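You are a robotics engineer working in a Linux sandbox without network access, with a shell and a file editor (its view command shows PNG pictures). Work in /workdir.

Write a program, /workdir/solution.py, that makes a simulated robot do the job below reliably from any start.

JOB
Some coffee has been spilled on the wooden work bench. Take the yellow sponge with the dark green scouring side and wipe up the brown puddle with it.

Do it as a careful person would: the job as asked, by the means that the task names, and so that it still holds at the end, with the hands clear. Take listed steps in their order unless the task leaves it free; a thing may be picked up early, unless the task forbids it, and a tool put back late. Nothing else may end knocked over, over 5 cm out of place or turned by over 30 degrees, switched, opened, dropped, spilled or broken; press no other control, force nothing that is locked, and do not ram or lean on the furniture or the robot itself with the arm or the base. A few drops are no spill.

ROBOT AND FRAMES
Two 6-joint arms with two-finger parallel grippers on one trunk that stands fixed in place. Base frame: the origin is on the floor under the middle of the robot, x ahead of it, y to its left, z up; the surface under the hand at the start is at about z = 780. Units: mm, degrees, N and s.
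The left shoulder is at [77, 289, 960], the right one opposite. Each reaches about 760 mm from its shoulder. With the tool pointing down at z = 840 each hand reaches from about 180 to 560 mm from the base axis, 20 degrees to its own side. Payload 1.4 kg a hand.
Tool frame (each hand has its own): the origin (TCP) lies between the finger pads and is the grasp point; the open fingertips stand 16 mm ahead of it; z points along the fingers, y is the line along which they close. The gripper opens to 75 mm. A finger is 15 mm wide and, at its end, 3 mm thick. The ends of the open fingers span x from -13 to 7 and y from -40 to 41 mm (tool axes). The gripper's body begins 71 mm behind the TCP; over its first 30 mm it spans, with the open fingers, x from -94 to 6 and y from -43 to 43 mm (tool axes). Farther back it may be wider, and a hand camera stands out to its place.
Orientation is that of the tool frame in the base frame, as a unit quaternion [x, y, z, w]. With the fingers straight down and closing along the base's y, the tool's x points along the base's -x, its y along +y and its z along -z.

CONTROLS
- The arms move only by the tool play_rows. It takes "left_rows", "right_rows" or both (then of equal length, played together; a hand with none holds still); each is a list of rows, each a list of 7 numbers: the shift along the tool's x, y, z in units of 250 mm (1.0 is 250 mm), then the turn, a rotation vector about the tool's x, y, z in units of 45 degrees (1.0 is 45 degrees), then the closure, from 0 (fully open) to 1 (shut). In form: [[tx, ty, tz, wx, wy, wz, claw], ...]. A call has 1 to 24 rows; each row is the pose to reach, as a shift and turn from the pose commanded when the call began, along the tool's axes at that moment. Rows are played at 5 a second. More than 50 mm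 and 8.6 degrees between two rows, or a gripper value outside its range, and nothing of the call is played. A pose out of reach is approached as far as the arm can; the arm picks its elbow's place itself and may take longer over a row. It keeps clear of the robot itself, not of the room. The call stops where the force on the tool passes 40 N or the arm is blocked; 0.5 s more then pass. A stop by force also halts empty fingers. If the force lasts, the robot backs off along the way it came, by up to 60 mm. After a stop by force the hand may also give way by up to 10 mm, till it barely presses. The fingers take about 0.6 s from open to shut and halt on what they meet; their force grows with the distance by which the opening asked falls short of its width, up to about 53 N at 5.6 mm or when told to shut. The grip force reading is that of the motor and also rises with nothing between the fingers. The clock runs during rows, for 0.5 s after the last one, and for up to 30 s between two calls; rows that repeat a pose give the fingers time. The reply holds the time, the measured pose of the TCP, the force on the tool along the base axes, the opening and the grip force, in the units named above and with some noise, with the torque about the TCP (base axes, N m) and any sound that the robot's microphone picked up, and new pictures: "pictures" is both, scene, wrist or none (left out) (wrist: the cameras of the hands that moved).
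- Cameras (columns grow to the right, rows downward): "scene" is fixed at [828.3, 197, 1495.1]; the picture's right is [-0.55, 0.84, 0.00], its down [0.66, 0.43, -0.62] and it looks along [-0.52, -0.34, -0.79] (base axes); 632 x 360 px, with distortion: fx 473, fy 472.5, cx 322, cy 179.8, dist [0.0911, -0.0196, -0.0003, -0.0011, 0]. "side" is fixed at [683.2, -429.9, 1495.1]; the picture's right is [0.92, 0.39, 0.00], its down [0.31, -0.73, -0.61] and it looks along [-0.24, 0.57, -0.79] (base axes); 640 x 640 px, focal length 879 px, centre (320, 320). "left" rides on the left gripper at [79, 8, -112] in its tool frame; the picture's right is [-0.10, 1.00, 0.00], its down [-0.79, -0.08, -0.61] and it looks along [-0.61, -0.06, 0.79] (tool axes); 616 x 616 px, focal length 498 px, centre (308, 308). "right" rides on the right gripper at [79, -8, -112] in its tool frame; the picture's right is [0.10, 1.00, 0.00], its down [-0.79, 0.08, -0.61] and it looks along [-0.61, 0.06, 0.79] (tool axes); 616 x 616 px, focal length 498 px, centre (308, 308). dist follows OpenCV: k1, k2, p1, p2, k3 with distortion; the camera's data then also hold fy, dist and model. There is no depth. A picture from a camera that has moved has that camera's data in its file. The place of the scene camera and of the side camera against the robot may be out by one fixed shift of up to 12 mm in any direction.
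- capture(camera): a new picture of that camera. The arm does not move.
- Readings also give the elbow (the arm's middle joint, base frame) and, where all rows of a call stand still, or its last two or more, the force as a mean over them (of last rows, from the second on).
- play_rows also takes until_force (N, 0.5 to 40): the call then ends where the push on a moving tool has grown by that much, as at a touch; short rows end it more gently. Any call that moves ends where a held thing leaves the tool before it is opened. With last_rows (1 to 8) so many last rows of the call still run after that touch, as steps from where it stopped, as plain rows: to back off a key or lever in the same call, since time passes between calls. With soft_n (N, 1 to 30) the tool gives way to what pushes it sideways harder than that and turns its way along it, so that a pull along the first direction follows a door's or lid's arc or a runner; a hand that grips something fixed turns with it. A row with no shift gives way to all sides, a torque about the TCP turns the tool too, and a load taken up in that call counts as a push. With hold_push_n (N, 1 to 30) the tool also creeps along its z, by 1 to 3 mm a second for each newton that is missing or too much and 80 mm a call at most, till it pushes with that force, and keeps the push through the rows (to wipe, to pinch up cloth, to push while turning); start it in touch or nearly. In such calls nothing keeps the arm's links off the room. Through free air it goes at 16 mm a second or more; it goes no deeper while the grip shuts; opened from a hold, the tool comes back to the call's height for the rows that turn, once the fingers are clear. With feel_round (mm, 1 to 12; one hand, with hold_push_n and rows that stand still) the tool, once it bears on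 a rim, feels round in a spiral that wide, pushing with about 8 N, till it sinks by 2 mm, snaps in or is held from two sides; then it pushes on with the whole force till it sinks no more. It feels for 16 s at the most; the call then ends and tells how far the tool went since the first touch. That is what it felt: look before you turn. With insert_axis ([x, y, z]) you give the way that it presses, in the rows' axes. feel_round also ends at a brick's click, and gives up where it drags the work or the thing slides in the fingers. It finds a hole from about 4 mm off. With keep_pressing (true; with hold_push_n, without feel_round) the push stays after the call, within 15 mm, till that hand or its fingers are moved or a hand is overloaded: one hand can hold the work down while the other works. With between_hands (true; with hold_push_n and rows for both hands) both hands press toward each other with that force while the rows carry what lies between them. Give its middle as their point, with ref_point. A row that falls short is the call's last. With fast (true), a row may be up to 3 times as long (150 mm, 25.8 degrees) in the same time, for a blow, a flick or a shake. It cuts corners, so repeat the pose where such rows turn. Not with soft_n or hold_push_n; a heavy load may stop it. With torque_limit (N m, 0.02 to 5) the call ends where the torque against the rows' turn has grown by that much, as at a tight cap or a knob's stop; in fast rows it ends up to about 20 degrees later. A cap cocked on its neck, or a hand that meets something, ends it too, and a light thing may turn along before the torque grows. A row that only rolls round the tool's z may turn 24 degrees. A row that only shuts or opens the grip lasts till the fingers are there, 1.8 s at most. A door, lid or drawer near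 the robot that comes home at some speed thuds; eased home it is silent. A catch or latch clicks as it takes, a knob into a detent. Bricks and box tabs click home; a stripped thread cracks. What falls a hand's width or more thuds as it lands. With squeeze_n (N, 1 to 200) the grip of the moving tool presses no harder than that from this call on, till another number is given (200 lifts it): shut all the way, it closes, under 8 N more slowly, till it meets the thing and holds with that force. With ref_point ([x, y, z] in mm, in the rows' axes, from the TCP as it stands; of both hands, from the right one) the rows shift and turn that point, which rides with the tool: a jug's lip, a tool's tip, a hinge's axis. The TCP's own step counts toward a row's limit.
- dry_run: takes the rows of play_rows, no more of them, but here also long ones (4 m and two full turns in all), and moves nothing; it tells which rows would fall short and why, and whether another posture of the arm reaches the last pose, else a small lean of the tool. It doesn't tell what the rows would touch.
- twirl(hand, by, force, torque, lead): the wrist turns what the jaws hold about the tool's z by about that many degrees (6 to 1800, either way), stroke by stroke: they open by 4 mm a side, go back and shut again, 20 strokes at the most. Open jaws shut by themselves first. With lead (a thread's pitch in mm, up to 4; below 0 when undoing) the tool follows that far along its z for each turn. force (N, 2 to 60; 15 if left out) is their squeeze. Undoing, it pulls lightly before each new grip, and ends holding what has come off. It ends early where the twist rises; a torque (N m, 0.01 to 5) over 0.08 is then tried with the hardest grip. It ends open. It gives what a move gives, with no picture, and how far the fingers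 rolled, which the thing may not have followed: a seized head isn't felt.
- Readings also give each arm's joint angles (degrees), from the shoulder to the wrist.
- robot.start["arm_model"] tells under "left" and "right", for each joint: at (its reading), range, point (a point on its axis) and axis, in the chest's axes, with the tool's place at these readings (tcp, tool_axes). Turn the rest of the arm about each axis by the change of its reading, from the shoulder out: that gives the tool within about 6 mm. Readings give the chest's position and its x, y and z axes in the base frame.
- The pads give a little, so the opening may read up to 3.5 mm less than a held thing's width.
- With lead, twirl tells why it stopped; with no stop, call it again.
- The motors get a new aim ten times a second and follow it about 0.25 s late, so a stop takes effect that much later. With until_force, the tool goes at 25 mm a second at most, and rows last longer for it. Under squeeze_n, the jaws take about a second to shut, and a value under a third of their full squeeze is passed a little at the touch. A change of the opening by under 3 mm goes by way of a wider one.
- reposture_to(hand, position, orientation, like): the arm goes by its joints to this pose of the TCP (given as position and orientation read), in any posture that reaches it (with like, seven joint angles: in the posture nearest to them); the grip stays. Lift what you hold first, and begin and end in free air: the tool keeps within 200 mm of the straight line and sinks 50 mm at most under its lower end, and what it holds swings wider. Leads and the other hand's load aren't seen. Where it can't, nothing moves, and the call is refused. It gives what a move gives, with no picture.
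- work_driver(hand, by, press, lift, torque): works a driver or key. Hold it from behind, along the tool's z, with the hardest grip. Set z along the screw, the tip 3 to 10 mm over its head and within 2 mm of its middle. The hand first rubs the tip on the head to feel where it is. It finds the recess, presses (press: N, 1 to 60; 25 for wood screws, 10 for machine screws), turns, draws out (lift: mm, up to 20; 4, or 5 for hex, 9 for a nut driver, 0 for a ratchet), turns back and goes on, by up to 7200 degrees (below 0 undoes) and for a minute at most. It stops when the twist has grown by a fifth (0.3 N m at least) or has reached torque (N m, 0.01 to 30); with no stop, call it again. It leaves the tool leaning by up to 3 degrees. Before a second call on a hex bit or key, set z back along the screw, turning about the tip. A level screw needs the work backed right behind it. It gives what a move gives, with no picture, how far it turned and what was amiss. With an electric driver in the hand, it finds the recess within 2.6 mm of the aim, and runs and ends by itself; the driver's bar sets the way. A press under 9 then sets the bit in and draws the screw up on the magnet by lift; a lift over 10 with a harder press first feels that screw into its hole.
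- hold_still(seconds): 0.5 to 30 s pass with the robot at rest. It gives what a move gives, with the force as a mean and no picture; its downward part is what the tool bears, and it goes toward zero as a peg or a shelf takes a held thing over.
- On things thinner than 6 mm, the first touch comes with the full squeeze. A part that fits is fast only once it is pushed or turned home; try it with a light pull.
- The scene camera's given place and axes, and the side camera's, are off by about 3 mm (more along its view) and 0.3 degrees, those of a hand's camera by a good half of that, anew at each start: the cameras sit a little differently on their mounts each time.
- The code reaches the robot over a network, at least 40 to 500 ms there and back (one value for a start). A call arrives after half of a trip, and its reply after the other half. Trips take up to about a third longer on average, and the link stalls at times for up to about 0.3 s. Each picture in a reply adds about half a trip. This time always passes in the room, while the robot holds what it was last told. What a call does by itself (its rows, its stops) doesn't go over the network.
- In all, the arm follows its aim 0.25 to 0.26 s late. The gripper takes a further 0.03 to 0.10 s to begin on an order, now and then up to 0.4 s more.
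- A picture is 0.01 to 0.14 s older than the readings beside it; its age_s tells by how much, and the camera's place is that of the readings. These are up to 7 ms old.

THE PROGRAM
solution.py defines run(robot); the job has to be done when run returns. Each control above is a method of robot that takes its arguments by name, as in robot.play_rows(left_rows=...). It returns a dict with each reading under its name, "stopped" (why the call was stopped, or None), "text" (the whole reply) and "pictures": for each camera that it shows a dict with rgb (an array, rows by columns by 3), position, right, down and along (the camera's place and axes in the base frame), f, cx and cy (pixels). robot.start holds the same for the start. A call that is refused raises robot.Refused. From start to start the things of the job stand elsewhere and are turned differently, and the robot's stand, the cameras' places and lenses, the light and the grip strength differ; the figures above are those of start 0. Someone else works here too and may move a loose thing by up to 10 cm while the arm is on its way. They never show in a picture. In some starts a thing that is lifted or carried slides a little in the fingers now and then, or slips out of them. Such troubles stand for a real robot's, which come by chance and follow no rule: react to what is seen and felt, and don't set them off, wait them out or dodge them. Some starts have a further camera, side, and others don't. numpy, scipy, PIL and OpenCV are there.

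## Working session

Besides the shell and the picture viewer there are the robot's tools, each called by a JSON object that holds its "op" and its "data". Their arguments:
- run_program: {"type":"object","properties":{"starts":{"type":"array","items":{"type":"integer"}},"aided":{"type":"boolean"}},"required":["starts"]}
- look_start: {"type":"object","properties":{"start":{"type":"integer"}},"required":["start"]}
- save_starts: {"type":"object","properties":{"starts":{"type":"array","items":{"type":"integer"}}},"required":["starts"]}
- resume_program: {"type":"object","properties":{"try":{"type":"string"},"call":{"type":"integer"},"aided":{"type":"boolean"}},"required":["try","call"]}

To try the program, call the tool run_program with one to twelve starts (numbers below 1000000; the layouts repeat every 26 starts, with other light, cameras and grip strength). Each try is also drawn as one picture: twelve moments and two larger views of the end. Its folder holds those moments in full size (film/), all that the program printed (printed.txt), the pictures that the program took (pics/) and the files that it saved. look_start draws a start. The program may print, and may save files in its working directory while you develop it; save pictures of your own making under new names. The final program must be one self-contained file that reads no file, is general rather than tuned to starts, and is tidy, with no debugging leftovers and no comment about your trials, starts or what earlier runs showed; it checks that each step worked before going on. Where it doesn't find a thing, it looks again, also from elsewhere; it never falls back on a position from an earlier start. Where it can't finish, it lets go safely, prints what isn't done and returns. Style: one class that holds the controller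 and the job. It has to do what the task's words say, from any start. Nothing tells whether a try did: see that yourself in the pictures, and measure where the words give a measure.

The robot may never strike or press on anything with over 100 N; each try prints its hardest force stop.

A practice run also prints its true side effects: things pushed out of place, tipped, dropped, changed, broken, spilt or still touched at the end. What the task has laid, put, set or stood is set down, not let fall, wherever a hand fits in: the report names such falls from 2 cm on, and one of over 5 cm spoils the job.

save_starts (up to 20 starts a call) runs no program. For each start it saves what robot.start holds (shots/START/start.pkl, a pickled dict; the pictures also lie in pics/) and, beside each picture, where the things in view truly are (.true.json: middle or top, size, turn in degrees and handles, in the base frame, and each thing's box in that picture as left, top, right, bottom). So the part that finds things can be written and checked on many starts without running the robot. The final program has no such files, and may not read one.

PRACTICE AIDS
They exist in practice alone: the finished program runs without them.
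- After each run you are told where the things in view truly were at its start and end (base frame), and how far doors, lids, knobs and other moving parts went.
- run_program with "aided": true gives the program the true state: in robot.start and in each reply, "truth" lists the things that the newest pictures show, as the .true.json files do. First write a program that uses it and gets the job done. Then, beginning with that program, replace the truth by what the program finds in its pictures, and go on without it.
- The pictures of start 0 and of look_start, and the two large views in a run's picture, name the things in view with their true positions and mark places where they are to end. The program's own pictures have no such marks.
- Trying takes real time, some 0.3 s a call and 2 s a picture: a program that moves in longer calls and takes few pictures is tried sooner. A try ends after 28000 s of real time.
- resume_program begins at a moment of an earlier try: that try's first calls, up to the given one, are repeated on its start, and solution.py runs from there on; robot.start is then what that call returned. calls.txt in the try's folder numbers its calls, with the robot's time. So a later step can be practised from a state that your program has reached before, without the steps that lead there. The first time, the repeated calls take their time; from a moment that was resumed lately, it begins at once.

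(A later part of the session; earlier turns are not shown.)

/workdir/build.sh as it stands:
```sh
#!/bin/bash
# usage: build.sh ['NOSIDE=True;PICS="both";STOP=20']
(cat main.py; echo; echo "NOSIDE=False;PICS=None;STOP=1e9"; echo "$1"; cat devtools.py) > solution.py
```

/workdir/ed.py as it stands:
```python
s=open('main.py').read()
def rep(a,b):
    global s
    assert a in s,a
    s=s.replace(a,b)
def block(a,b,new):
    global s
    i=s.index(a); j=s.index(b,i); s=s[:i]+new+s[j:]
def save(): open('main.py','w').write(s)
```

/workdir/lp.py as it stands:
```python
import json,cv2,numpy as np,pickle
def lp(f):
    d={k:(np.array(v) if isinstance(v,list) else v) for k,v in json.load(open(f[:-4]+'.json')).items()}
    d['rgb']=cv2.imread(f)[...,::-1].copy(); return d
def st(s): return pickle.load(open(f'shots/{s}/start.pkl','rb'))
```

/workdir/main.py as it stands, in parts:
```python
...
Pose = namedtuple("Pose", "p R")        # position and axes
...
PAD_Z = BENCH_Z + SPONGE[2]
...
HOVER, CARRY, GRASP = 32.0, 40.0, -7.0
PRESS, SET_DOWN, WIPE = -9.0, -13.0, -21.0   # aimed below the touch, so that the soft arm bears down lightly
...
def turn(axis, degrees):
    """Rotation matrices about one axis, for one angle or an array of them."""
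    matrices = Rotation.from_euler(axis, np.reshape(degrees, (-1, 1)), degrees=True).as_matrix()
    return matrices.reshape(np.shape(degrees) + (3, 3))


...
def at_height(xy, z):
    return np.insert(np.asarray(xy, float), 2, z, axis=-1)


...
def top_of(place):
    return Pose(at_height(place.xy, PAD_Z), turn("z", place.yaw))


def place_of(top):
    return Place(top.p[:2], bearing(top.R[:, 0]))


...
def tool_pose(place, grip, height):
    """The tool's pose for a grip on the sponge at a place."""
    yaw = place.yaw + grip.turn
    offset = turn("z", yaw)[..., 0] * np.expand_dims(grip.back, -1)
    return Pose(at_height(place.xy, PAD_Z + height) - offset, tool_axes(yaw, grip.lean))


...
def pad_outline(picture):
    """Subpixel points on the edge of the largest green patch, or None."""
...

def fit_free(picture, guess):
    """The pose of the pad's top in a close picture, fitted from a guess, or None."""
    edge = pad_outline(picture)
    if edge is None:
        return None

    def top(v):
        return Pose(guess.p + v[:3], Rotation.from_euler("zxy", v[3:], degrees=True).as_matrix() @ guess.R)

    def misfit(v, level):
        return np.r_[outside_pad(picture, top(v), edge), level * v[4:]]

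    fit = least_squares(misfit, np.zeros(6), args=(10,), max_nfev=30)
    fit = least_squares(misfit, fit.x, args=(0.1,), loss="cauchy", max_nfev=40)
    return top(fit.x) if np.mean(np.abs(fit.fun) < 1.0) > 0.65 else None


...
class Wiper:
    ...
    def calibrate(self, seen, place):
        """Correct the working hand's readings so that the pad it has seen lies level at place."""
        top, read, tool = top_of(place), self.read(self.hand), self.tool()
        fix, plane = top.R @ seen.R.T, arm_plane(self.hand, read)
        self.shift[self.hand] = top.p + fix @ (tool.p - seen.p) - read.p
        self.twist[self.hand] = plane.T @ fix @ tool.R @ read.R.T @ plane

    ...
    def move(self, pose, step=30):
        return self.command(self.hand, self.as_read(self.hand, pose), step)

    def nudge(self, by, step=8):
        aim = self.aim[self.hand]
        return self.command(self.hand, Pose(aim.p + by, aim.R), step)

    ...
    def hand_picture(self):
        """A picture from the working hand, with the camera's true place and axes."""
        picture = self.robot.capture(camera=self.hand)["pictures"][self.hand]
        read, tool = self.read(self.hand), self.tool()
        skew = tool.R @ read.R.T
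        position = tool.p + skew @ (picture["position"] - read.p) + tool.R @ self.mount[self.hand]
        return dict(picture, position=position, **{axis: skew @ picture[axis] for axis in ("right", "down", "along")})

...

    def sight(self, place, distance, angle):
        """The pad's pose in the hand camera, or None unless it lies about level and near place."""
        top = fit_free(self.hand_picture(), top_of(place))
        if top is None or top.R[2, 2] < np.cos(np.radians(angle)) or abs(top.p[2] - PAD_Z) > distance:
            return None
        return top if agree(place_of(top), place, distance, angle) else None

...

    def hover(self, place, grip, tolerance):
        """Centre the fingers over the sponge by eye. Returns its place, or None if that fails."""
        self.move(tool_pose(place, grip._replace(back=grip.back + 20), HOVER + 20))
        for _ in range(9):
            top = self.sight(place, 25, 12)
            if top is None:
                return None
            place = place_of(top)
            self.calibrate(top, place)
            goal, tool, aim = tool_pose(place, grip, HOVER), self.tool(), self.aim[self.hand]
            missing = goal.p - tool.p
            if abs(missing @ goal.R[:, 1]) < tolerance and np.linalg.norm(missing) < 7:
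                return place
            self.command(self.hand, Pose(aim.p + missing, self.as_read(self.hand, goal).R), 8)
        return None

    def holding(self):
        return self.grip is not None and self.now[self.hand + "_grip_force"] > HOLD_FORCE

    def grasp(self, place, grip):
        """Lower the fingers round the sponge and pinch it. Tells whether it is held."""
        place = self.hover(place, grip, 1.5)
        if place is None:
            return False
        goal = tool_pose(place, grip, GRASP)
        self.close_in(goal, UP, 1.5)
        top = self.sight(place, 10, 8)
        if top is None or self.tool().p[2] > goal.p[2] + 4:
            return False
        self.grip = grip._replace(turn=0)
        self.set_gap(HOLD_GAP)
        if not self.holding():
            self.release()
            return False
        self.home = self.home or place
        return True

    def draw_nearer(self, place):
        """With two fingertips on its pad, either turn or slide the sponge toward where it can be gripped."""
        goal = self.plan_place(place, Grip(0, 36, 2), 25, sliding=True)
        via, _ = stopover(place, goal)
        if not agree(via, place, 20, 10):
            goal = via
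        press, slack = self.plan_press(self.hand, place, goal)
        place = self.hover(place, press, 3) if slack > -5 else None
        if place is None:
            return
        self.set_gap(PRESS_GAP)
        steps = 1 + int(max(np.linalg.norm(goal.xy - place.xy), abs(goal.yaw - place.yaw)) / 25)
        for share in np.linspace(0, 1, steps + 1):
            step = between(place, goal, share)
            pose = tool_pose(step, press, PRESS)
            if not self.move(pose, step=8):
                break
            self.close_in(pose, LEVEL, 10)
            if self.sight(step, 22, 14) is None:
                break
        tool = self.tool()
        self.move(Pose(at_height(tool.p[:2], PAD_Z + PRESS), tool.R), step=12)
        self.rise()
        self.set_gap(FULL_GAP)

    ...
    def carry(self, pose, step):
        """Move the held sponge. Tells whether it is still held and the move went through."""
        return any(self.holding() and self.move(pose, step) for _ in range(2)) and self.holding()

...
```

```bash
cd /workdir && cat > t4.py <<'E'
from main import *
from lp import *
import sys,glob
ims=[]
for f in sys.argv[2:]:
    p=lp(f); e=pad_outline(p); im=(255*(p['rgb'][...,::-1]/255.)**0.7).astype(np.uint8).copy()
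    if e is not None:
        for q in e: cv2.circle(im,tuple(q.round().astype(int)),2,(0,0,255),-1)
    cv2.putText(im,f[5:],(5,20),0,0.6,(0,255,255),2); ims.append(cv2.resize(im,(480,480),interpolation=cv2.INTER_AREA))
while len(ims)%4: ims.append(ims[0]*0)
cv2.imwrite(sys.argv[1],np.vstack([np.hstack(ims[i:i+4]) for i in range(0,len(ims),4)]))
E
python t4.py pics/t5.png $(ls runs/010_start2/pics/*right.png | sed -n 5p) $(ls runs/010_start8/pics/*left.png | sed -n 6p) $(ls runs/010_start24/pics/*right.png | sed -n 7p) $(ls runs/010_start15/pics/*right.png | sed -n 6p); grep "fit_free\|survey" runs/010_start15/dbg.txt | head -20; grep -B12 "grasp.*False" runs/010_start8/dbg.txt | cut -c1-150
```

```text
[1] survey () -> Place([ 704.4 -140.6] -25.3) 
[4] fit_free  -> Pose([ 718.1 -143.2  816.3] yaw -26.3 tilt 2.3) tcp in sponge [-98.  -73.9 101.1]
[7] fit_free  -> Pose([ 702.9 -143.9  816.4] yaw -24.8 tilt 0.6) tcp in sponge [-27.6 -14.7  52.3]
[9] fit_free  -> Pose([ 703.2 -144.2  812.2] yaw -24.7 tilt 0.1) tcp in sponge [-4.5 -5.3 33.7]
[12] fit_free  -> None 
[18] survey () -> Place([ 715.4 -138.1] -24.6) 
[21] fit_free  -> Pose([ 715.2 -140.2  808.2] yaw -25.0 tilt 0.5) tcp in sponge [-93.7 -75.3  92.4]
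[24] fit_free  -> Pose([ 714.5 -136.8  816.2] yaw -23.8 tilt 0.5) tcp in sponge [-27.9 -25.9  52.5]
[26] fit_free  -> Pose([ 713.8 -136.8  811.6] yaw -23.7 tilt 0.3) tcp in sponge [-11.9 -10.   33.5]
[29] fit_free  -> None 
[35] survey () -> Place([ 727.1 -135.4] -24.0) 
[38] fit_free  -> Pose([ 726.4 -133.7  808.4] yaw -23.7 tilt 0.3) tcp in sponge [-91.5 -75.6  94.5]
[41] fit_free  -> Pose([ 726.2 -135.6  816.2] yaw -23.5 tilt 0.3) tcp in sponge [-32.1 -26.3  50.9]
[43] fit_free  -> Pose([ 728.3 -135.3  812.6] yaw -23.6 tilt 0.0) tcp in sponge [-18.2 -13.4  30.9]
[46] fit_free  -> None 
[53] survey () -> Place([ 738.6 -132.5] -23.9) 
[56] fit_free  -> Pose([ 739.  -134.8  807.3] yaw -24.0 tilt 0.4) tcp in sponge [-92.5 -71.  112.7]
[60] survey () -> Place([ 738.6 -132.6] -24.0) 
[63] fit_free  -> Pose([ 738.  -130.4  812. ] yaw -23.7 tilt 0.1) tcp in sponge [-91.8 -75.8 107.5]
[67] survey () -> Place([ 738.6 -132.6] -24.0) 
[165] fit_free  -> Pose([586.   44.4 812.4] yaw -84.1 tilt 0.6) tcp in sponge [-3.4 -5.6 11.3]
[165] calibrate  -> None shift [  3.7  12.7 -14.6] twist [0.3 4.8 1.8]
[166]     l 3 t 196.3 [588.1  45.6 860.8] F [-12.3, 4.2, -2.1] gap 74.9 0.0 
[167]     capture {'camera': 'left'} ([580.0, 40.0, 796.0], 812.0, None)
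[167] fit_free  -> Pose([586.9  45.7 811.6] yaw -84.0 tilt 0.5) tcp in sponge [ 0.1  1.6 49.2]
[167] calibrate  -> None shift [  4.1  12.8 -14.2] twist [-0.   5.3  1.8]
[168]     l 3 t 197.7 [583.8  47.7 826.4] F [13.7, -4.7, -1.0] gap 74.9 0.1 
[169]     capture {'camera': 'left'} ([580.0, 40.0, 796.0], 812.0, None)
[169] fit_free  -> Pose([587.9  45.8 813.1] yaw -83.8 tilt 0.4) tcp in sponge [-2.3 -3.7 13.4]
[169] calibrate  -> None shift [  4.2  12.8 -15.2] twist [0.  5.7 1.8]
[170]     l 3 t 199.0 [588.9  46.9 849.3] F [-11.8, 2.9, -1.7] gap 74.9 0.1 
[170] hover (Place([583.3  44.5] -83.7), (0, 42, 2), 1.5) -> None 
[170] grasp (Place([583.3  44.5] -83.7), (0, 42, 2)) -> False 
```

View /workdir/pics/t5.png

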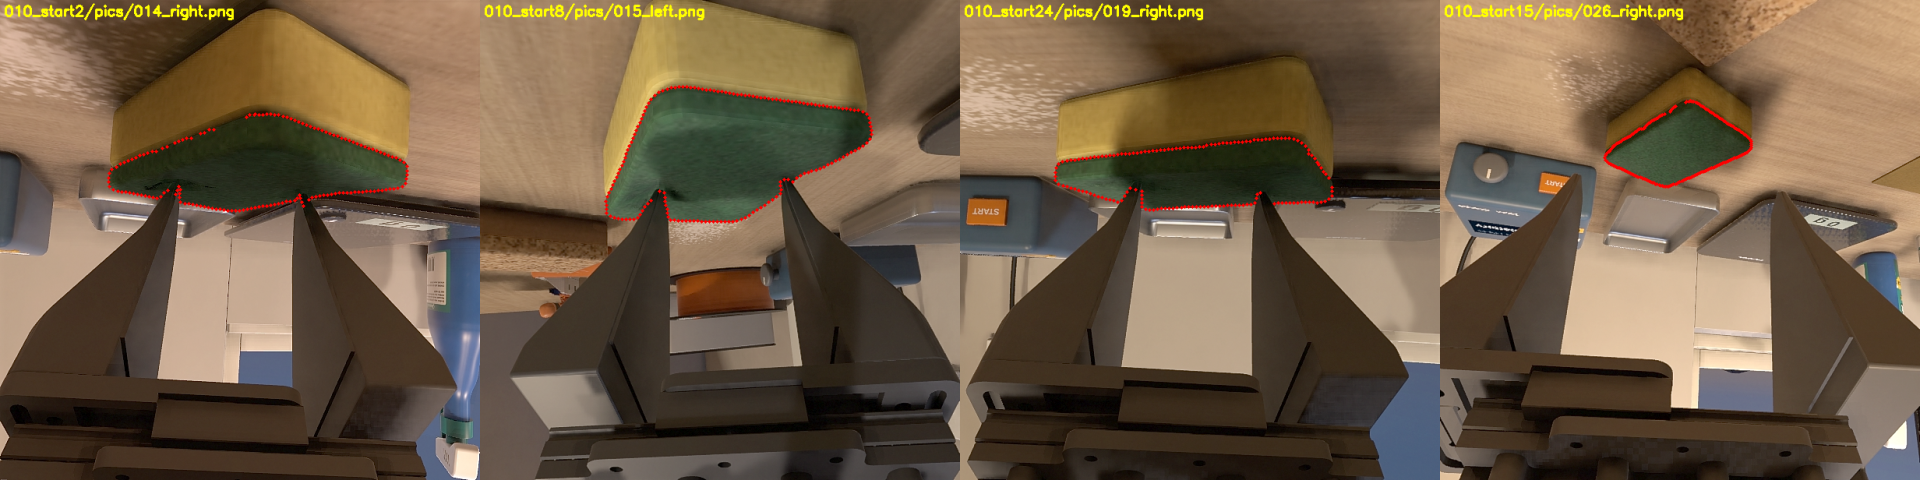

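```bash
cd /workdir && grep -B44 "grasp.*False" runs/010_start8/dbg.txt | grep -v "capture" | cut -c1-130; for s in 4 8 23; do echo; grep -B12 "grasp.*True" runs/010_start$s/dbg.txt | grep -v "capture\|calib" | cut -c1-130; done
```

```text
[150] fit_free  -> Pose([582.4  45.1 807.1] yaw -83.7 tilt 1.0) tcp in sponge [-49.7 -79.9 121.8]
[151] fit_level (pic, 0.8) -> Place([583.4  44.4] -83.6) 
[151] calibrate  -> None shift [  3.   13.3 -11.3] twist [-0.5  4.1  1.8]
[151] look_closely (Place([583.3  44.5] -83.7)) -> True 
[151] plan_grip (left, Place([583.3  44.5] -83.7)) -> ((0, 42, 2), 5.5) 
[152]     l 9 t 187.7 [579.6  67.7 865.6] F [-13.5, 2.6, -2.0] gap 74.9 0.0 
[153] fit_free  -> Pose([587.6  46.6 816.1] yaw -83.7 tilt 1.4) tcp in sponge [-21.1  -4.7  50. ]
[153] calibrate  -> None shift [  4.   12.6 -14.9] twist [-0.2  5.5  1.8]
[154]     l 4 t 189.3 [590.7  50.5 851.1] F [2.3, 0.3, 2.3] gap 74.9 0.1 
[155] fit_free  -> Pose([585.3  43.5 811.3] yaw -84.0 tilt 0.2) tcp in sponge [-6.5  6.  39.8]
[155] calibrate  -> None shift [  3.9  12.7 -14.2] twist [-0.1  5.3  1.8]
[156]     l 2 t 190.4 [582.3  46.2 833.7] F [5.1, -0.7, 0.7] gap 74.9 0.2 
[157] fit_free  -> Pose([585.5  43.7 811.9] yaw -83.9 tilt 0.1) tcp in sponge [-2.7 -2.9 21.9]
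[157] calibrate  -> None shift [  3.9  12.6 -14. ] twist [-0.1  5.4  1.8]
[158]     l 2 t 191.6 [587.5  44.1 852.9] F [-12.1, 3.0, -0.6] gap 74.9 0.0 
[159] fit_free  -> Pose([585.   43.5 812. ] yaw -83.9 tilt 0.2) tcp in sponge [-0.4  2.4 40.9]
[159] calibrate  -> None shift [  3.8  12.7 -14. ] twist [-0.1  5.2  1.8]
[160]     l 2 t 192.7 [581.1  46.1 832.9] F [5.4, -1.3, 0.4] gap 74.9 0.0 
[161] fit_free  -> Pose([585.2  43.4 812.4] yaw -83.9 tilt 0.2) tcp in sponge [-3.  -3.8 20.6]
[161] calibrate  -> None shift [  3.9  12.7 -14.3] twist [-0.   5.4  1.8]
[162]     l 2 t 193.8 [589.3  43.1 857.6] F [-9.7, 2.6, -0.6] gap 74.9 0.1 
[163] fit_free  -> Pose([585.   43.8 811.8] yaw -84.0 tilt 0.2) tcp in sponge [ 1.1  4.1 45.8]
[163] calibrate  -> None shift [  3.8  12.7 -14.1] twist [-0.1  5.3  1.8]
[164]     l 2 t 195.0 [580.2  47.2 823.8] F [5.2, -1.0, -0.5] gap 74.9 0.0 
[165] fit_free  -> Pose([586.   44.4 812.4] yaw -84.1 tilt 0.6) tcp in sponge [-3.4 -5.6 11.3]
[165] calibrate  -> None shift [  3.7  12.7 -14.6] twist [0.3 4.8 1.8]
[166]     l 3 t 196.3 [588.1  45.6 860.8] F [-12.3, 4.2, -2.1] gap 74.9 0.0 
[167] fit_free  -> Pose([586.9  45.7 811.6] yaw -84.0 tilt 0.5) tcp in sponge [ 0.1  1.6 49.2]
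[167] calibrate  -> None shift [  4.1  12.8 -14.2] twist [-0.   5.3  1.8]
[168]     l 3 t 197.7 [583.8  47.7 826.4] F [13.7, -4.7, -1.0] gap 74.9 0.1 
[169] fit_free  -> Pose([587.9  45.8 813.1] yaw -83.8 tilt 0.4) tcp in sponge [-2.3 -3.7 13.4]
[169] calibrate  -> None shift [  4.2  12.8 -15.2] twist [0.  5.7 1.8]
[170]     l 3 t 199.0 [588.9  46.9 849.3] F [-11.8, 2.9, -1.7] gap 74.9 0.1 
[170] hover (Place([583.3  44.5] -83.7), (0, 42, 2), 1.5) -> None 
[170] grasp (Place([583.3  44.5] -83.7), (0, 42, 2)) -> False 

[62] fit_free  -> Pose([601.6 -79.9 812.3] yaw 10.2 tilt 0.1) tcp in sponge [-1.2  2.1 28.5]
[63]     r 1 t 80.2 [598.7 -80.1 838.4] F [3.3, 1.3, -1.3] gap 75.0 0.0 
[64] fit_free  -> Pose([601.4 -80.1 812.2] yaw 10.2 tilt 0.1) tcp in sponge [-2.7  0.5 26.2]
[64] hover (Place([601.1 -79.6] 9.8), (0, 39, 2), 1.5) -> Place([601.4 -80.1] 10.2) 
[65]     r 5 t 82.4 [601.9 -80.9 817.8] F [0.4, 0.7, 2.8] gap 75.0 0.1 
[66]     r 2 t 83.6 [601.7 -80.8 804.7] F [0.9, 0.1, 1.1] gap 75.0 0.2 
[67] fit_free  -> Pose([600.8 -80.3 811. ] yaw 10.3 tilt 0.3) tcp in sponge [ 0.7 -0.7 -6.3]
[68]     r 3 t 85.7 [602.5 -80.8 805. ] F [-1.1, -0.2, 1.8] gap 49.8 5.4 
[68] grasp (Place([601.1 -79.6] 9.8), (0, 39, 2)) -> True 

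[186] fit_free  -> Pose([585.3  44.2 813.5] yaw -84.2 tilt 0.1) tcp in sponge [-1.8 -1.  28.9]
[186] hover (Place([583.3  44.5] -84.0), (0, 42, 2), 1.5) -> Place([585.3  44.2] -84.2) 
[187]     l 5 t 219.4 [586.2  44.5 816. ] F [3.9, -1.5, 0.9] gap 74.9 0.0 
[188]     l 2 t 220.4 [587.2  44.2 810. ] F [-0.7, 1.4, 1.3] gap 74.9 0.0 
[189]     l 1 t 221.2 [587.2  44.4 805.5] F [0.3, 0.4, 1.9] gap 74.9 0.0 
[190] fit_free  -> Pose([584.8  44.7 810.4] yaw -84.2 tilt 0.3) tcp in sponge [ 0.5  2.3 -4.9]
[191]     l 3 t 223.5 [587.6  42.6 806.4] F [11.2, -3.3, 0.2] gap 52.5 3.3 stopped in row 3 (left hand): the held thing left the t
[192]     l 3 t 224.4 [588.1  43.4 806.5] F [9.4, -2.4, 0.3] gap 52.0 4.9 stopped in row 2 (left hand): the held thing left the to
[193]     l 3 t 225.3 [588.7  44.9 806.1] F [-2.9, 0.6, -0.1] gap 51.9 3.1 stopped in row 2 (left hand): the held thing left the t
[193] grasp (Place([583.3  44.5] -84.0), (0, 42, 2)) -> True 

[35] fit_free  -> Pose([598.2 -15.4 812. ] yaw -50.9 tilt 0.0) tcp in sponge [-15.9   2.8  32.8]
[36]     l 1 t 39.2 [589.9  -4.5 845.5] F [6.8, -3.5, 1.0] gap 74.9 0.0 
[37] fit_free  -> Pose([597.9 -15.1 812. ] yaw -50.8 tilt 0.1) tcp in sponge [-13.2   0.4  33.5]
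[37] hover (Place([598.7 -12.3] -50.4), (0, 42, 16), 1.5) -> Place([597.9 -15.1] -50.8) 
[38]     l 6 t 41.3 [589.5  -6.  808.9] F [-1.5, 0.2, 2.2] gap 74.9 0.1 
[39]     l 1 t 42.2 [589.6  -5.9 804.7] F [0.5, -0.2, 1.6] gap 74.9 0.1 
[40] fit_free  -> Pose([596.6 -14.1 810.8] yaw -50.9 tilt 0.2) tcp in sponge [-10.8  -0.3  -6.1]
[41]     l 3 t 43.9 [590.9  -6.2 803.2] F [1.1, -0.6, 2.0] gap 49.8 5.1 
[41] grasp (Place([598.7 -12.3] -50.4), (0, 42, 16)) -> True 
```

```bash
cd /workdir && python - <<'E'
from ed import *
rep('''def fit_free(picture, guess):
    """The pose of the pad's top in a close picture, fitted from a guess, or None."""''','''def fit_free(picture, guess, tolerance):
    """The pose of the pad's top in a close picture, or None unless most of its edge fits within tolerance (px)."""''')
rep('''    fit = least_squares(misfit, fit.x, args=(0.1,), loss="cauchy", max_nfev=40)
    return top(fit.x) if np.mean(np.abs(fit.fun) < 1.0) > 0.65 else None''','''    fit = least_squares(misfit, fit.x, args=(0.1,), loss="cauchy", f_scale=tolerance, max_nfev=40)
    return top(fit.x) if np.mean(np.abs(fit.fun) < tolerance) > 0.65 else None''')
rep('''    def sight(self, place, distance, angle):
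        """The pad's pose in the hand camera, or None unless it lies about level and near place."""
        top = fit_free(self.hand_picture(), top_of(place))''','''    def sight(self, place, distance, angle, dented=False):
        """The pad's pose in the hand camera, or None unless it lies about level and near place."""
        top = fit_free(self.hand_picture(), top_of(place), 6.0 if dented else 1.0)''')
block('    def hover','    def holding','''    def hover(self, place, grip, tolerance):
        """Centre the fingers over the sponge by eye. Returns its place, or None if that fails."""
        approach = [(grip._replace(back=grip.back + 20), HOVER + 20), (grip, HOVER)]
        for _ in range(10):
            if approach:
                self.move(tool_pose(place, *approach.pop(0)), step=20)
            top = self.sight(place, 25, 12)
            if top is None:
                return None
            place = place_of(top)
            self.calibrate(top, place)
            if not approach:
                axes = turn("z", place.yaw + grip.turn)
                missing = (tool_pose(place, grip, HOVER).p - self.tool().p) @ axes
                off = np.abs(missing) > [5, tolerance, 10]
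                if not off.any():
                    return place
                self.nudge(axes @ (missing * off * [0.6, 0.9, 0.5]))
        return None

''')
rep("top = self.sight(place, 10, 8)\n","top = self.sight(place, 10, 8, dented=True)\n")
rep('''            if self.sight(step, 22, 14) is None:
                break
        tool = self.tool()
        self.move(Pose(at_height(tool.p[:2], PAD_Z + PRESS), tool.R), step=12)
''','''            if self.sight(step, 22, 14, dented=True) is None:
                break
        tool = self.tool()
        self.move(Pose(at_height(tool.p[:2], PAD_Z + HOVER), tool.R), step=12)
''')
rep("for _ in range(2)) and self.holding()","for _ in range(4)) and self.holding()")
save()
E
./build.sh 'NOSIDE=True'
```

```text
(no output)
```

{"op": "run_program", "data": {"starts": [2,8,15,24], "aided": true}}

```text
start 2: the program ran to its end; ended at 158 s after 112 calls; force stops 0; side effects: none; picture: runs/011_start2/film.png
truly, at the start (base frame, mm): sponge middle [661.0, -44.0, 796.0]; sanding block middle [525.0, -105.0, 795.0], turned -28.0 degrees; printed cover middle [550.0, -230.0, 787.0], turned -98.0 degrees; build plate middle [574.0, 217.0, 783.0], turned -90.0 degrees; printed bracket middle [525.0, -355.0, 793.0], turned -75.0 degrees; resin gimbal plate middle [470.0, 437.0, 790.0], turned -70.0 degrees; printed bracket middle [610.0, -400.0, 793.0], turned -35.0 degrees; support offcut middle [510.0, -495.0, 784.0], turned 20.0 degrees
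truly, at the end (base frame, mm): sponge middle [600.0, -38.0, 796.0]; sanding block middle [525.0, -105.0, 795.0], turned -28.0 degrees; printed cover middle [550.0, -230.0, 787.0], turned -98.0 degrees; build plate middle [574.0, 217.0, 783.0], turned -90.0 degrees; printed bracket middle [525.0, -355.0, 793.0], turned -75.0 degrees; resin gimbal plate middle [470.0, 437.0, 790.0], turned -70.0 degrees; printed bracket middle [610.0, -400.0, 793.0], turned -35.0 degrees; support offcut middle [510.0, -495.0, 784.0], turned 20.0 degrees
truly, parts that move: charger start button slides from 0 (shut) to 2 (open) mm: -0 at the start, -0 to -0 on the way, -0 at the end; charger mode dial turns from 0 (shut) to 180 (open) degrees: 0 at the start, 0 to 0 on the way, 0 at the end; bench scale tare button slides from 0 (shut) to 2 (open) mm: -0 at the start, -0 to -0 on the way, -0 at the end
The coffee is wiped up and the sponge lies on the bench again.
work_withr look_closely=True draw_nearer work_withl look_closely=True grasp=True wipe=True carry_home=True coffee_left=False coffee_left=False bench_is_clean=True | calls 112 t 158.0

start 8: the program ran to its end; ended at 142 s after 105 calls; force stops 0; side effects: none; picture: runs/011_start8/film.png
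truly, at the start (base frame, mm): sponge middle [573.0, 52.0, 796.0]; build plate middle [485.0, 250.0, 783.0], turned -90.0 degrees; sanding block middle [475.0, -105.0, 795.0], turned -28.0 degrees; printed cover middle [500.0, -230.0, 787.0], turned -98.0 degrees; resin gimbal plate middle [381.0, 470.0, 790.0], turned -70.0 degrees; bench scale tare button middle [675.0, 85.0, 799.0], slid to -0.0 (shut 0.0, open 2.0); printed bracket middle [475.0, -355.0, 793.0], turned -75.0 degrees; box of nitrile gloves middle [511.0, 480.0, 813.0], turned -90.0 degrees
truly, at the end (base frame, mm): sponge middle [575.0, 39.0, 796.0]; build plate middle [485.0, 250.0, 783.0], turned -90.0 degrees; sanding block middle [475.0, -105.0, 795.0], turned -28.0 degrees; printed cover middle [500.0, -230.0, 787.0], turned -98.0 degrees; resin gimbal plate middle [381.0, 470.0, 790.0], turned -70.0 degrees; bench scale tare button middle [675.0, 85.0, 799.0], slid to -0.0 (shut 0.0, open 2.0); printed bracket middle [475.0, -355.0, 793.0], turned -75.0 degrees; box of nitrile gloves middle [511.0, 480.0, 813.0], turned -90.0 degrees
truly, parts that move: bench scale tare button slides from 0 (shut) to 2 (open) mm: -0 at the start, -0 to -0 on the way, -0 at the end; charger start button slides from 0 (shut) to 2 (open) mm: -0 at the start, -0 to -0 on the way, -0 at the end; charger mode dial turns from 0 (shut) to 180 (open) degrees: 0 at the start, 0 to 0 on the way, 0 at the end
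The coffee is wiped up and the sponge lies on the bench again.
work_withl look_closely=True draw_nearer work_withl look_closely=True grasp=True wipe=True carry_home=True coffee_left=False coffee_left=False bench_is_clean=True | calls 105 t 141.7

start 15: the program ran to its end; ended at 197 s after 133 calls; force stops 0; side effects: none; picture: runs/011_start15/film.png
truly, at the start (base frame, mm): sponge middle [711.0, -147.0, 796.0]; sanding block middle [575.0, -155.0, 795.0], turned -28.0 degrees; printed cover middle [600.0, -280.0, 787.0], turned -98.0 degrees; build plate middle [624.0, 168.0, 783.0], turned -90.0 degrees; printed bracket middle [575.0, -405.0, 793.0], turned -75.0 degrees; resin gimbal plate middle [520.0, 388.0, 790.0], turned -70.0 degrees; support offcut middle [560.0, -545.0, 784.0], turned 20.0 degrees; printed bracket middle [660.0, -450.0, 793.0], turned -35.0 degrees
truly, at the end (base frame, mm): sponge middle [588.0, -48.0, 796.0]; sanding block middle [575.0, -155.0, 795.0], turned -28.0 degrees; printed cover middle [600.0, -280.0, 787.0], turned -98.0 degrees; build plate middle [624.0, 168.0, 783.0], turned -90.0 degrees; printed bracket middle [575.0, -405.0, 793.0], turned -75.0 degrees; resin gimbal plate middle [520.0, 388.0, 790.0], turned -70.0 degrees; support offcut middle [560.0, -545.0, 784.0], turned 20.0 degrees; printed bracket middle [660.0, -450.0, 793.0], turned -35.0 degrees
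truly, parts that move: charger start button slides from 0 (shut) to 2 (open) mm: -0 at the start, -0 to -0 on the way, -0 at the end; charger mode dial turns from 0 (shut) to 180 (open) degrees: 0 at the start, 0 to 0 on the way, 0 at the end; bench scale tare button slides from 0 (shut) to 2 (open) mm: -0 at the start, -0 to -0 on the way, -0 at the end
The coffee is wiped up and the sponge lies on the bench again.
work_withr look_closely=True draw_nearer work_withr look_closely=True draw_nearer work_withl look_closely=True grasp=True wipe=True carry_home=True coffee_left coffee_left=False bench_is_clean=True | calls 133 t 196.1

start 24: the program ran to its end; ended at 190 s after 130 calls; force stops 0; side effects: none; picture: runs/011_start24/film.png
truly, at the start (base frame, mm): sponge middle [671.0, -71.0, 796.0]; sanding block middle [525.0, -155.0, 795.0], turned -28.0 degrees; build plate middle [574.0, 166.0, 783.0], turned -90.0 degrees; printed cover middle [550.0, -280.0, 787.0], turned -98.0 degrees; resin gimbal plate middle [470.0, 386.0, 790.0], turned -70.0 degrees; printed bracket middle [525.0, -405.0, 793.0], turned -75.0 degrees; box of nitrile gloves middle [600.0, 396.0, 813.0], turned -90.0 degrees
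truly, at the end (base frame, mm): sponge middle [587.0, -85.0, 796.0]; sanding block middle [525.0, -155.0, 795.0], turned -28.0 degrees; build plate middle [574.0, 166.0, 783.0], turned -90.0 degrees; printed cover middle [550.0, -280.0, 787.0], turned -98.0 degrees; resin gimbal plate middle [470.0, 386.0, 790.0], turned -70.0 degrees; printed bracket middle [525.0, -405.0, 793.0], turned -75.0 degrees; box of nitrile gloves middle [600.0, 396.0, 813.0], turned -90.0 degrees
truly, parts that move: charger start button slides from 0 (shut) to 2 (open) mm: -0 at the start, -0 to -0 on the way, -0 at the end; bench scale tare button slides from 0 (shut) to 2 (open) mm: -0 at the start, -0 to -0 on the way, -0 at the end; charger mode dial turns from 0 (shut) to 180 (open) degrees: 0 at the start, 0 to 0 on the way, 0 at the end
The coffee is wiped up and the sponge lies on the bench again.
work_withr look_closely=True draw_nearer work_withr look_closely=True draw_nearer work_withr look_closely=True grasp=True wipe=True carry_home=True coffee_left=False coffee_left=False bench_is_clean=True | calls 130 t 190.0
```

```bash
cd /workdir && for s in 2 15 24; do echo == $s; awk '/plan_place/&&!/, 3\)/{p=1} /draw_nearer/{p=0} p' runs/011_start$s/dbg.txt | grep "plan_\|fit_free" | cut -c1-125; done
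```

```text
== 2
[5] plan_place (Place([657.6 -44.5] -21.4), (0, 36, 2), 25) -> Place([597.6 -29.5] 23.6) 
[5] plan_press (right, Place([657.6 -44.5] -21.4), Place([597.6 -29.5] -21.4)) -> ((34.5, 45, 2), 20.5) 
[7] fit_free  -> Pose([654.5 -41.9 814.2] yaw -21.5 tilt 0.4) tcp in sponge [-13.6 -16.8  55. ]
[9] fit_free  -> Pose([654.3 -41.8 812. ] yaw -21.6 tilt 0.1) tcp in sponge [ 2.3 -0.7 40.3]
[12] fit_free  -> Pose([656.  -40.7 811.1] yaw -22.0 tilt 1.9) tcp in sponge [ 2.1 -0.2 12.8]
[15] fit_free  -> Pose([636.2 -36.5 811.9] yaw -21.4 tilt 1.2) tcp in sponge [-0.4 -1.  11.9]
[18] fit_free  -> Pose([613.4 -32.8 812.2] yaw -18.6 tilt 1.2) tcp in sponge [ 0.9  1.4 11.6]
[21] fit_free  -> Pose([597.7 -28.  811.9] yaw -19.9 tilt 1.2) tcp in sponge [ 0.1  0.  11.6]
== 15
[5] plan_place (Place([ 704.4 -140.6] -25.3), (0, 36, 2), 25) -> Place([584.4 -35.6] 4.7) 
[5] plan_press (right, Place([ 704.4 -140.6] -25.3), Place([584.4 -35.6] -25.3)) -> ((39.2, 45, 6), 5.1) 
[7] fit_free  -> Pose([ 703.3 -143.5  815.9] yaw -24.8 tilt 0.5) tcp in sponge [-24.3 -13.8  52. ]
[9] fit_free  -> Pose([ 703.8 -143.6  812.5] yaw -24.7 tilt 0.1) tcp in sponge [-6.7 -2.3 37.9]
[12] fit_free  -> Pose([ 707.6 -144.1  813.3] yaw -21.9 tilt 7.9) tcp in sponge [-3.6  0.1 10.5]
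[15] fit_free  -> Pose([ 692.8 -132.4  812.2] yaw -24.9 tilt 1.7) tcp in sponge [-6.9 -1.7 13.6]
[18] fit_free  -> Pose([ 671.3 -114.2  811.8] yaw -21.6 tilt 1.1) tcp in sponge [-6.1  1.1 13.9]
[21] fit_free  -> Pose([ 657.4 -102.1  811.9] yaw -20.7 tilt 0.9) tcp in sponge [-6.   1.6 13.4]
[24] fit_free  -> Pose([658.5 -69.4 808.6] yaw -28.0 tilt 4.8) tcp in sponge [-14.6 -23.4  16.8]
[34] plan_place (Place([643.7 -84.8] -25.8), (0, 36, 2), 25) -> Place([568.7 -39.8] -10.8) 
[34] plan_press (right, Place([643.7 -84.8] -25.8), Place([568.7 -39.8] -25.8)) -> ((41.0, 39, 2), 20.1) 
[36] fit_free  -> Pose([642.  -85.4 816.5] yaw -25.4 tilt 0.5) tcp in sponge [-16.8 -15.1  49.7]
[38] fit_free  -> Pose([642.7 -87.3 812.4] yaw -25.5 tilt 0.1) tcp in sponge [-2.4  0.4 37. ]
[41] fit_free  -> Pose([647.2 -87.  812.1] yaw -25.7 tilt 6.6) tcp in sponge [-2.4  1.1 14.4]
[44] fit_free  -> Pose([631.9 -80.6 811.9] yaw -22.3 tilt 0.8) tcp in sponge [-5.   2.9 14.8]
[47] fit_free  -> Pose([615.  -65.5 811.7] yaw -24.9 tilt 1.4) tcp in sponge [-5.9  0.6 14.9]
[50] fit_free  -> Pose([594.9 -52.3 811.4] yaw -25.1 tilt 1.4) tcp in sponge [-5.9  0.2 14.5]
[53] fit_free  -> Pose([579.4 -42.5 811.7] yaw -25.6 tilt 1.2) tcp in sponge [-5.5  1.  14.4]
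== 24
[5] plan_place (Place([669.6 -80.6] -68.8), (0, 36, 2), 25) -> Place([594.6 -95.6] -8.8) 
[5] plan_press (right, Place([669.6 -80.6] -68.8), Place([669.6 -80.6] -8.8)) -> ((58.6, 45, 18), 5.6) 
[7] fit_free  -> Pose([668.3 -78.2 813.7] yaw -68.1 tilt 0.6) tcp in sponge [-16.4 -31.9  55.6]
[9] fit_free  -> Pose([669.6 -80.8 812.4] yaw -68.5 tilt 0.2) tcp in sponge [-12.6 -15.3  37.2]
[12] fit_free  -> Pose([671.8 -80.3 811. ] yaw -69.0 tilt 1.7) tcp in sponge [-12.  -12.6  13.6]
[15] fit_free  -> Pose([675.7 -80.8 810. ] yaw -52.9 tilt 1.6) tcp in sponge [-12.1 -15.2  12.7]
[17] fit_free  -> Pose([679.  -78.6 809.3] yaw -32.9 tilt 1.3) tcp in sponge [-12.3 -14.8  13.8]
[19] fit_free  -> Pose([681.1 -76.4 809.4] yaw -13.3 tilt 1.4) tcp in sponge [-12.6 -15.5  13.8]
[29] plan_place (Place([680.  -76.8] -9.8), (0, 36, 2), 25) -> Place([590.  -91.8] -9.8) 
[29] plan_press (right, Place([680.  -76.8] -9.8), Place([590.  -91.8] -9.8)) -> ((29.6, 45, 6), 4.6) 
[31] fit_free  -> Pose([679.5 -75.3 812.3] yaw -9.6 tilt 0.4) tcp in sponge [-24.7 -14.2  55.8]
[33] fit_free  -> Pose([679.1 -74.4 812.1] yaw -9.4 tilt 0.2) tcp in sponge [-4.2 -2.4 40.6]
[36] fit_free  -> Pose([681.6 -73.4 811.5] yaw -9.8 tilt 2.5) tcp in sponge [-2.7 -1.4 13.6]
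[39] fit_free  -> Pose([657.3 -79.9 811.4] yaw -9.3 tilt 1.6) tcp in sponge [-4.8 -2.2 12.9]
[42] fit_free  -> Pose([636.  -83.3 811.1] yaw -9.0 tilt 1.6) tcp in sponge [-5.3 -2.6 12.8]
[45] fit_free  -> Pose([612.4 -88.5 811. ] yaw -6.5 tilt 1.4) tcp in sponge [-3.9 -0.4 12.6]
[48] fit_free  -> Pose([589.5 -92.  810.9] yaw -6.6 tilt 1.7) tcp in sponge [-4.7 -1.5 12.5]
```

{"op": "run_program", "data": {"starts": [53,55,57,58,59,61,62,63]}}

```text
start 53: the program ran to its end; ended at 109 s after 80 calls; force stops 0; side effects: none; picture: runs/012_start53/film.png
truly, at the start (base frame, mm): sponge middle [619.0, 28.0, 796.0]; sanding block middle [475.0, -105.0, 795.0], turned -28.0 degrees; printed cover middle [500.0, -230.0, 787.0], turned -98.0 degrees; build plate middle [524.0, 276.0, 783.0], turned -90.0 degrees; printed bracket middle [475.0, -355.0, 793.0], turned -75.0 degrees; printed bracket middle [560.0, -400.0, 793.0], turned -35.0 degrees; resin gimbal plate middle [420.0, 496.0, 790.0], turned -70.0 degrees; support offcut middle [460.0, -495.0, 784.0], turned 20.0 degrees; charger start button middle [719.0, -174.0, 808.0], slid to -0.0 (shut 0.0, open 2.0); charger mode dial middle [710.0, -226.0, 808.0], turned to 0.0 degrees (shut 0.0, open 180.0); bench scale tare button middle [714.0, 111.0, 799.0], slid to -0.0 (shut 0.0, open 2.0)
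truly, at the end (base frame, mm): sponge middle [618.0, 25.0, 796.0]; sanding block middle [475.0, -105.0, 795.0], turned -28.0 degrees; printed cover middle [500.0, -230.0, 787.0], turned -98.0 degrees; build plate middle [524.0, 276.0, 783.0], turned -90.0 degrees; printed bracket middle [475.0, -355.0, 793.0], turned -75.0 degrees; printed bracket middle [560.0, -400.0, 793.0], turned -35.0 degrees; resin gimbal plate middle [420.0, 496.0, 790.0], turned -70.0 degrees; support offcut middle [460.0, -495.0, 784.0], turned 20.0 degrees; charger mode dial middle [710.0, -226.0, 808.0], turned to 0.0 degrees (shut 0.0, open 180.0); charger start button middle [719.0, -174.0, 808.0], slid to -0.0 (shut 0.0, open 2.0); bench scale tare button middle [714.0, 111.0, 799.0], slid to -0.0 (shut 0.0, open 2.0)
truly, parts that move: charger start button slides from 0 (shut) to 2 (open) mm: -0 at the start, -0 to -0 on the way, -0 at the end; charger mode dial turns from 0 (shut) to 180 (open) degrees: 0 at the start, 0 to 0 on the way, 0 at the end; bench scale tare button slides from 0 (shut) to 2 (open) mm: -0 at the start, -0 to -0 on the way, -0 at the end
The coffee is wiped up and the sponge lies on the bench again.
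work_withl look_closely=True grasp=True wipe=True carry_home=True coffee_left coffee_left=False bench_is_clean=True | calls 80 t 109.0

start 55: the program ran to its end; ended at 148 s after 87 calls; force stops 0; side effects: none; picture: runs/012_start55/film.png
truly, at the start (base frame, mm): sponge middle [634.0, -41.0, 796.0]; build plate middle [491.0, 200.0, 783.0], turned -90.0 degrees; sanding block middle [525.0, -155.0, 795.0], turned -28.0 degrees; resin gimbal plate middle [387.0, 420.0, 790.0], turned -70.0 degrees; printed cover middle [550.0, -280.0, 787.0], turned -98.0 degrees; box of nitrile gloves middle [517.0, 430.0, 813.0], turned -90.0 degrees; printed bracket middle [525.0, -405.0, 793.0], turned -75.0 degrees; bench scale tare button middle [681.0, 35.0, 799.0], slid to -0.0 (shut 0.0, open 2.0); glue stick middle [707.0, 265.0, 828.0], turned -90.0 degrees
truly, at the end (base frame, mm): sponge middle [628.0, -37.0, 796.0]; build plate middle [491.0, 200.0, 783.0], turned -90.0 degrees; sanding block middle [525.0, -155.0, 795.0], turned -28.0 degrees; resin gimbal plate middle [387.0, 420.0, 790.0], turned -70.0 degrees; printed cover middle [550.0, -280.0, 787.0], turned -98.0 degrees; box of nitrile gloves middle [517.0, 430.0, 813.0], turned -90.0 degrees; printed bracket middle [525.0, -405.0, 793.0], turned -75.0 degrees; bench scale tare button middle [681.0, 35.0, 799.0], slid to -0.0 (shut 0.0, open 2.0); glue stick middle [707.0, 265.0, 828.0], turned -90.0 degrees
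truly, parts that move: bench scale tare button slides from 0 (shut) to 2 (open) mm: -0 at the start, -0 to -0 on the way, -0 at the end; charger start button slides from 0 (shut) to 2 (open) mm: -0 at the start, -0 to -0 on the way, -0 at the end; charger mode dial turns from 0 (shut) to 180 (open) degrees: 0 at the start, 0 to 0 on the way, 0 at the end
The coffee is wiped up and the sponge lies on the bench again.
work_withl work_withr look_closely=True grasp=True wipe=True carry_home=True coffee_left=False coffee_left=False bench_is_clean=True | calls 87 t 147.0

start 57: the program ran to its end; ended at 156 s after 98 calls; force stops 0; side effects: none; picture: runs/012_start57/film.png
truly, at the start (base frame, mm): sponge middle [618.0, -50.0, 796.0]; sanding block middle [575.0, -205.0, 795.0], turned -28.0 degrees; printed cover middle [600.0, -330.0, 787.0], turned -98.0 degrees; printed bracket middle [575.0, -455.0, 793.0], turned -75.0 degrees; build plate middle [598.0, 150.0, 783.0], turned -90.0 degrees
truly, at the end (base frame, mm): sponge middle [619.0, -51.0, 796.0]; sanding block middle [575.0, -205.0, 795.0], turned -28.0 degrees; printed cover middle [600.0, -330.0, 787.0], turned -98.0 degrees; build plate middle [598.0, 150.0, 783.0], turned -90.0 degrees; printed bracket middle [575.0, -455.0, 793.0], turned -75.0 degrees
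truly, parts that move: bench scale tare button slides from 0 (shut) to 2 (open) mm: -0 at the start, -0 to -0 on the way, -0 at the end; charger start button slides from 0 (shut) to 2 (open) mm: -0 at the start, -0 to -0 on the way, -0 at the end; charger mode dial turns from 0 (shut) to 180 (open) degrees: 0 at the start, 0 to 0 on the way, 0 at the end
The coffee is wiped up and the sponge lies on the bench again.
work_withr look_closely=True grasp=False work_withr look_closely=True grasp=True wipe=True carry_home=True coffee_left=False coffee_left=False bench_is_clean=True | calls 98 t 155.2

start 58: the program ran to its end; ended at 111 s after 84 calls; force stops 0; side effects: none; picture: runs/012_start58/film.png
truly, at the start (base frame, mm): sponge middle [543.0, -33.0, 796.0]; build plate middle [508.0, 150.0, 783.0], turned -90.0 degrees; sanding block middle [525.0, -205.0, 795.0], turned -28.0 degrees; resin gimbal plate middle [404.0, 370.0, 790.0], turned -70.0 degrees; printed cover middle [550.0, -330.0, 787.0], turned -98.0 degrees; box of nitrile gloves middle [534.0, 380.0, 813.0], turned -90.0 degrees; bench scale tare button middle [698.0, -15.0, 799.0], slid to -0.0 (shut 0.0, open 2.0); glue stick middle [724.0, 215.0, 828.0], turned -90.0 degrees; printed bracket middle [525.0, -455.0, 793.0], turned -75.0 degrees
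truly, at the end (base frame, mm): sponge middle [543.0, -30.0, 796.0]; build plate middle [508.0, 150.0, 783.0], turned -90.0 degrees; sanding block middle [525.0, -205.0, 795.0], turned -28.0 degrees; resin gimbal plate middle [404.0, 370.0, 790.0], turned -70.0 degrees; printed cover middle [550.0, -330.0, 787.0], turned -98.0 degrees; box of nitrile gloves middle [534.0, 380.0, 813.0], turned -90.0 degrees; bench scale tare button middle [698.0, -15.0, 799.0], slid to -0.0 (shut 0.0, open 2.0); glue stick middle [724.0, 215.0, 828.0], turned -90.0 degrees; printed bracket middle [525.0, -455.0, 793.0], turned -75.0 degrees
truly, parts that move: bench scale tare button slides from 0 (shut) to 2 (open) mm: -0 at the start, -0 to -0 on the way, -0 at the end; charger start button slides from 0 (shut) to 2 (open) mm: -0 at the start, -0 to -0 on the way, -0 at the end
The coffee is wiped up and the sponge lies on the bench again.
work_withr look_closely=True grasp=True wipe=True carry_home=True coffee_left coffee_left=False bench_is_clean=True | calls 84 t 110.7

start 59: the program ran to its end; ended at 144 s after 90 calls; force stops 0; side effects: none; picture: runs/012_start59/film.png
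truly, at the start (base frame, mm): sponge middle [548.0, -46.0, 796.0]; sanding block middle [525.0, -205.0, 795.0], turned -28.0 degrees; printed cover middle [550.0, -330.0, 787.0], turned -98.0 degrees; build plate middle [517.0, 150.0, 783.0], turned -90.0 degrees; printed bracket middle [525.0, -455.0, 793.0], turned -75.0 degrees
truly, at the end (base frame, mm): sponge middle [547.0, -45.0, 796.0]; sanding block middle [525.0, -205.0, 795.0], turned -28.0 degrees; printed cover middle [550.0, -330.0, 787.0], turned -98.0 degrees; build plate middle [517.0, 150.0, 783.0], turned -90.0 degrees; printed bracket middle [525.0, -455.0, 793.0], turned -75.0 degrees
truly, parts that move: bench scale tare button slides from 0 (shut) to 2 (open) mm: -0 at the start, -0 to -0 on the way, -0 at the end; charger start button slides from 0 (shut) to 2 (open) mm: -0 at the start, -0 to -0 on the way, -0 at the end; charger mode dial turns from 0 (shut) to 180 (open) degrees: 0 at the start, 0 to 0 on the way, 0 at the end
The coffee is wiped up and the sponge lies on the bench again.
work_withr look_closely=True grasp=True wipe=True carry_home=True coffee_left coffee_left=False bench_is_clean=True | calls 90 t 143.8

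start 61: the program ran to its end; ended at 134 s after 94 calls; force stops 0; side effects: none; picture: runs/012_start61/film.png
truly, at the start (base frame, mm): sponge middle [589.0, -2.0, 796.0]; sanding block middle [525.0, -155.0, 795.0], turned -28.0 degrees; printed cover middle [550.0, -280.0, 787.0], turned -98.0 degrees; build plate middle [574.0, 242.0, 783.0], turned -90.0 degrees; printed bracket middle [525.0, -405.0, 793.0], turned -75.0 degrees; resin gimbal plate middle [470.0, 462.0, 790.0], turned -70.0 degrees
truly, at the end (base frame, mm): sponge middle [588.0, -7.0, 796.0]; sanding block middle [525.0, -155.0, 795.0], turned -28.0 degrees; printed cover middle [550.0, -280.0, 787.0], turned -98.0 degrees; build plate middle [574.0, 242.0, 783.0], turned -90.0 degrees; printed bracket middle [525.0, -405.0, 793.0], turned -75.0 degrees; resin gimbal plate middle [470.0, 462.0, 790.0], turned -70.0 degrees
truly, parts that move: bench scale tare button slides from 0 (shut) to 2 (open) mm: -0 at the start, -0 to -0 on the way, -0 at the end; charger start button slides from 0 (shut) to 2 (open) mm: -0 at the start, -0 to -0 on the way, -0 at the end; charger mode dial turns from 0 (shut) to 180 (open) degrees: 0 at the start, 0 to 0 on the way, 0 at the end
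The coffee is wiped up and the sponge lies on the bench again.
work_withl look_closely=True grasp=True wipe=True carry_home=True coffee_left=False coffee_left=False bench_is_clean=True | calls 94 t 133.6

start 62: the program ran to its end; ended at 120 s after 83 calls; force stops 0; side effects: none; picture: runs/012_start62/film.png
truly, at the start (base frame, mm): sponge middle [566.0, 24.0, 796.0]; build plate middle [574.0, 208.0, 783.0], turned -90.0 degrees; sanding block middle [525.0, -105.0, 795.0], turned -28.0 degrees; resin gimbal plate middle [470.0, 428.0, 790.0], turned -70.0 degrees; printed cover middle [550.0, -230.0, 787.0], turned -98.0 degrees; printed bracket middle [525.0, -355.0, 793.0], turned -75.0 degrees; box of nitrile gloves middle [600.0, 438.0, 813.0], turned -90.0 degrees
truly, at the end (base frame, mm): sponge middle [569.0, 27.0, 796.0]; build plate middle [574.0, 208.0, 783.0], turned -90.0 degrees; sanding block middle [525.0, -105.0, 795.0], turned -28.0 degrees; resin gimbal plate middle [470.0, 428.0, 790.0], turned -70.0 degrees; printed cover middle [550.0, -230.0, 787.0], turned -98.0 degrees; printed bracket middle [525.0, -355.0, 793.0], turned -75.0 degrees; box of nitrile gloves middle [600.0, 438.0, 813.0], turned -90.0 degrees
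truly, parts that move: bench scale tare button slides from 0 (shut) to 2 (open) mm: -0 at the start, -0 to -0 on the way, -0 at the end; charger mode dial turns from 0 (shut) to 180 (open) degrees: 0 at the start, 0 to 0 on the way, 0 at the end; charger start button slides from 0 (shut) to 2 (open) mm: -0 at the start, -0 to -0 on the way, -0 at the end
The coffee is wiped up and the sponge lies on the bench again.
work_withl look_closely=True grasp=True wipe=True carry_home=True coffee_left coffee_left=False bench_is_clean=True | calls 83 t 119.7

start 63: the program ran to its end; ended at 119 s after 83 calls; force stops 0; side effects: none; picture: runs/012_start63/film.png
truly, at the start (base frame, mm): sponge middle [537.0, -42.0, 796.0]; sanding block middle [525.0, -155.0, 795.0], turned -28.0 degrees; printed cover middle [550.0, -280.0, 787.0], turned -98.0 degrees; printed bracket middle [525.0, -405.0, 793.0], turned -75.0 degrees; build plate middle [490.0, 200.0, 783.0], turned -90.0 degrees; printed bracket middle [610.0, -450.0, 793.0], turned -35.0 degrees; bench scale tare button middle [680.0, 35.0, 799.0], slid to -0.0 (shut 0.0, open 2.0); resin gimbal plate middle [386.0, 420.0, 790.0], turned -70.0 degrees; support offcut middle [510.0, -545.0, 784.0], turned 20.0 degrees
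truly, at the end (base frame, mm): sponge middle [538.0, -38.0, 796.0]; sanding block middle [525.0, -155.0, 795.0], turned -28.0 degrees; printed cover middle [550.0, -280.0, 787.0], turned -98.0 degrees; printed bracket middle [525.0, -405.0, 793.0], turned -75.0 degrees; build plate middle [490.0, 200.0, 783.0], turned -90.0 degrees; printed bracket middle [610.0, -450.0, 793.0], turned -35.0 degrees; bench scale tare button middle [680.0, 35.0, 799.0], slid to -0.0 (shut 0.0, open 2.0); resin gimbal plate middle [386.0, 420.0, 790.0], turned -70.0 degrees; support offcut middle [510.0, -545.0, 784.0], turned 20.0 degrees
truly, parts that move: bench scale tare button slides from 0 (shut) to 2 (open) mm: -0 at the start, -0 to -0 on the way, -0 at the end
The coffee is wiped up and the sponge lies on the bench again.
work_withr look_closely=True grasp=True wipe=True carry_home=True coffee_left coffee_left=False bench_is_clean=True | calls 83 t 118.7
```

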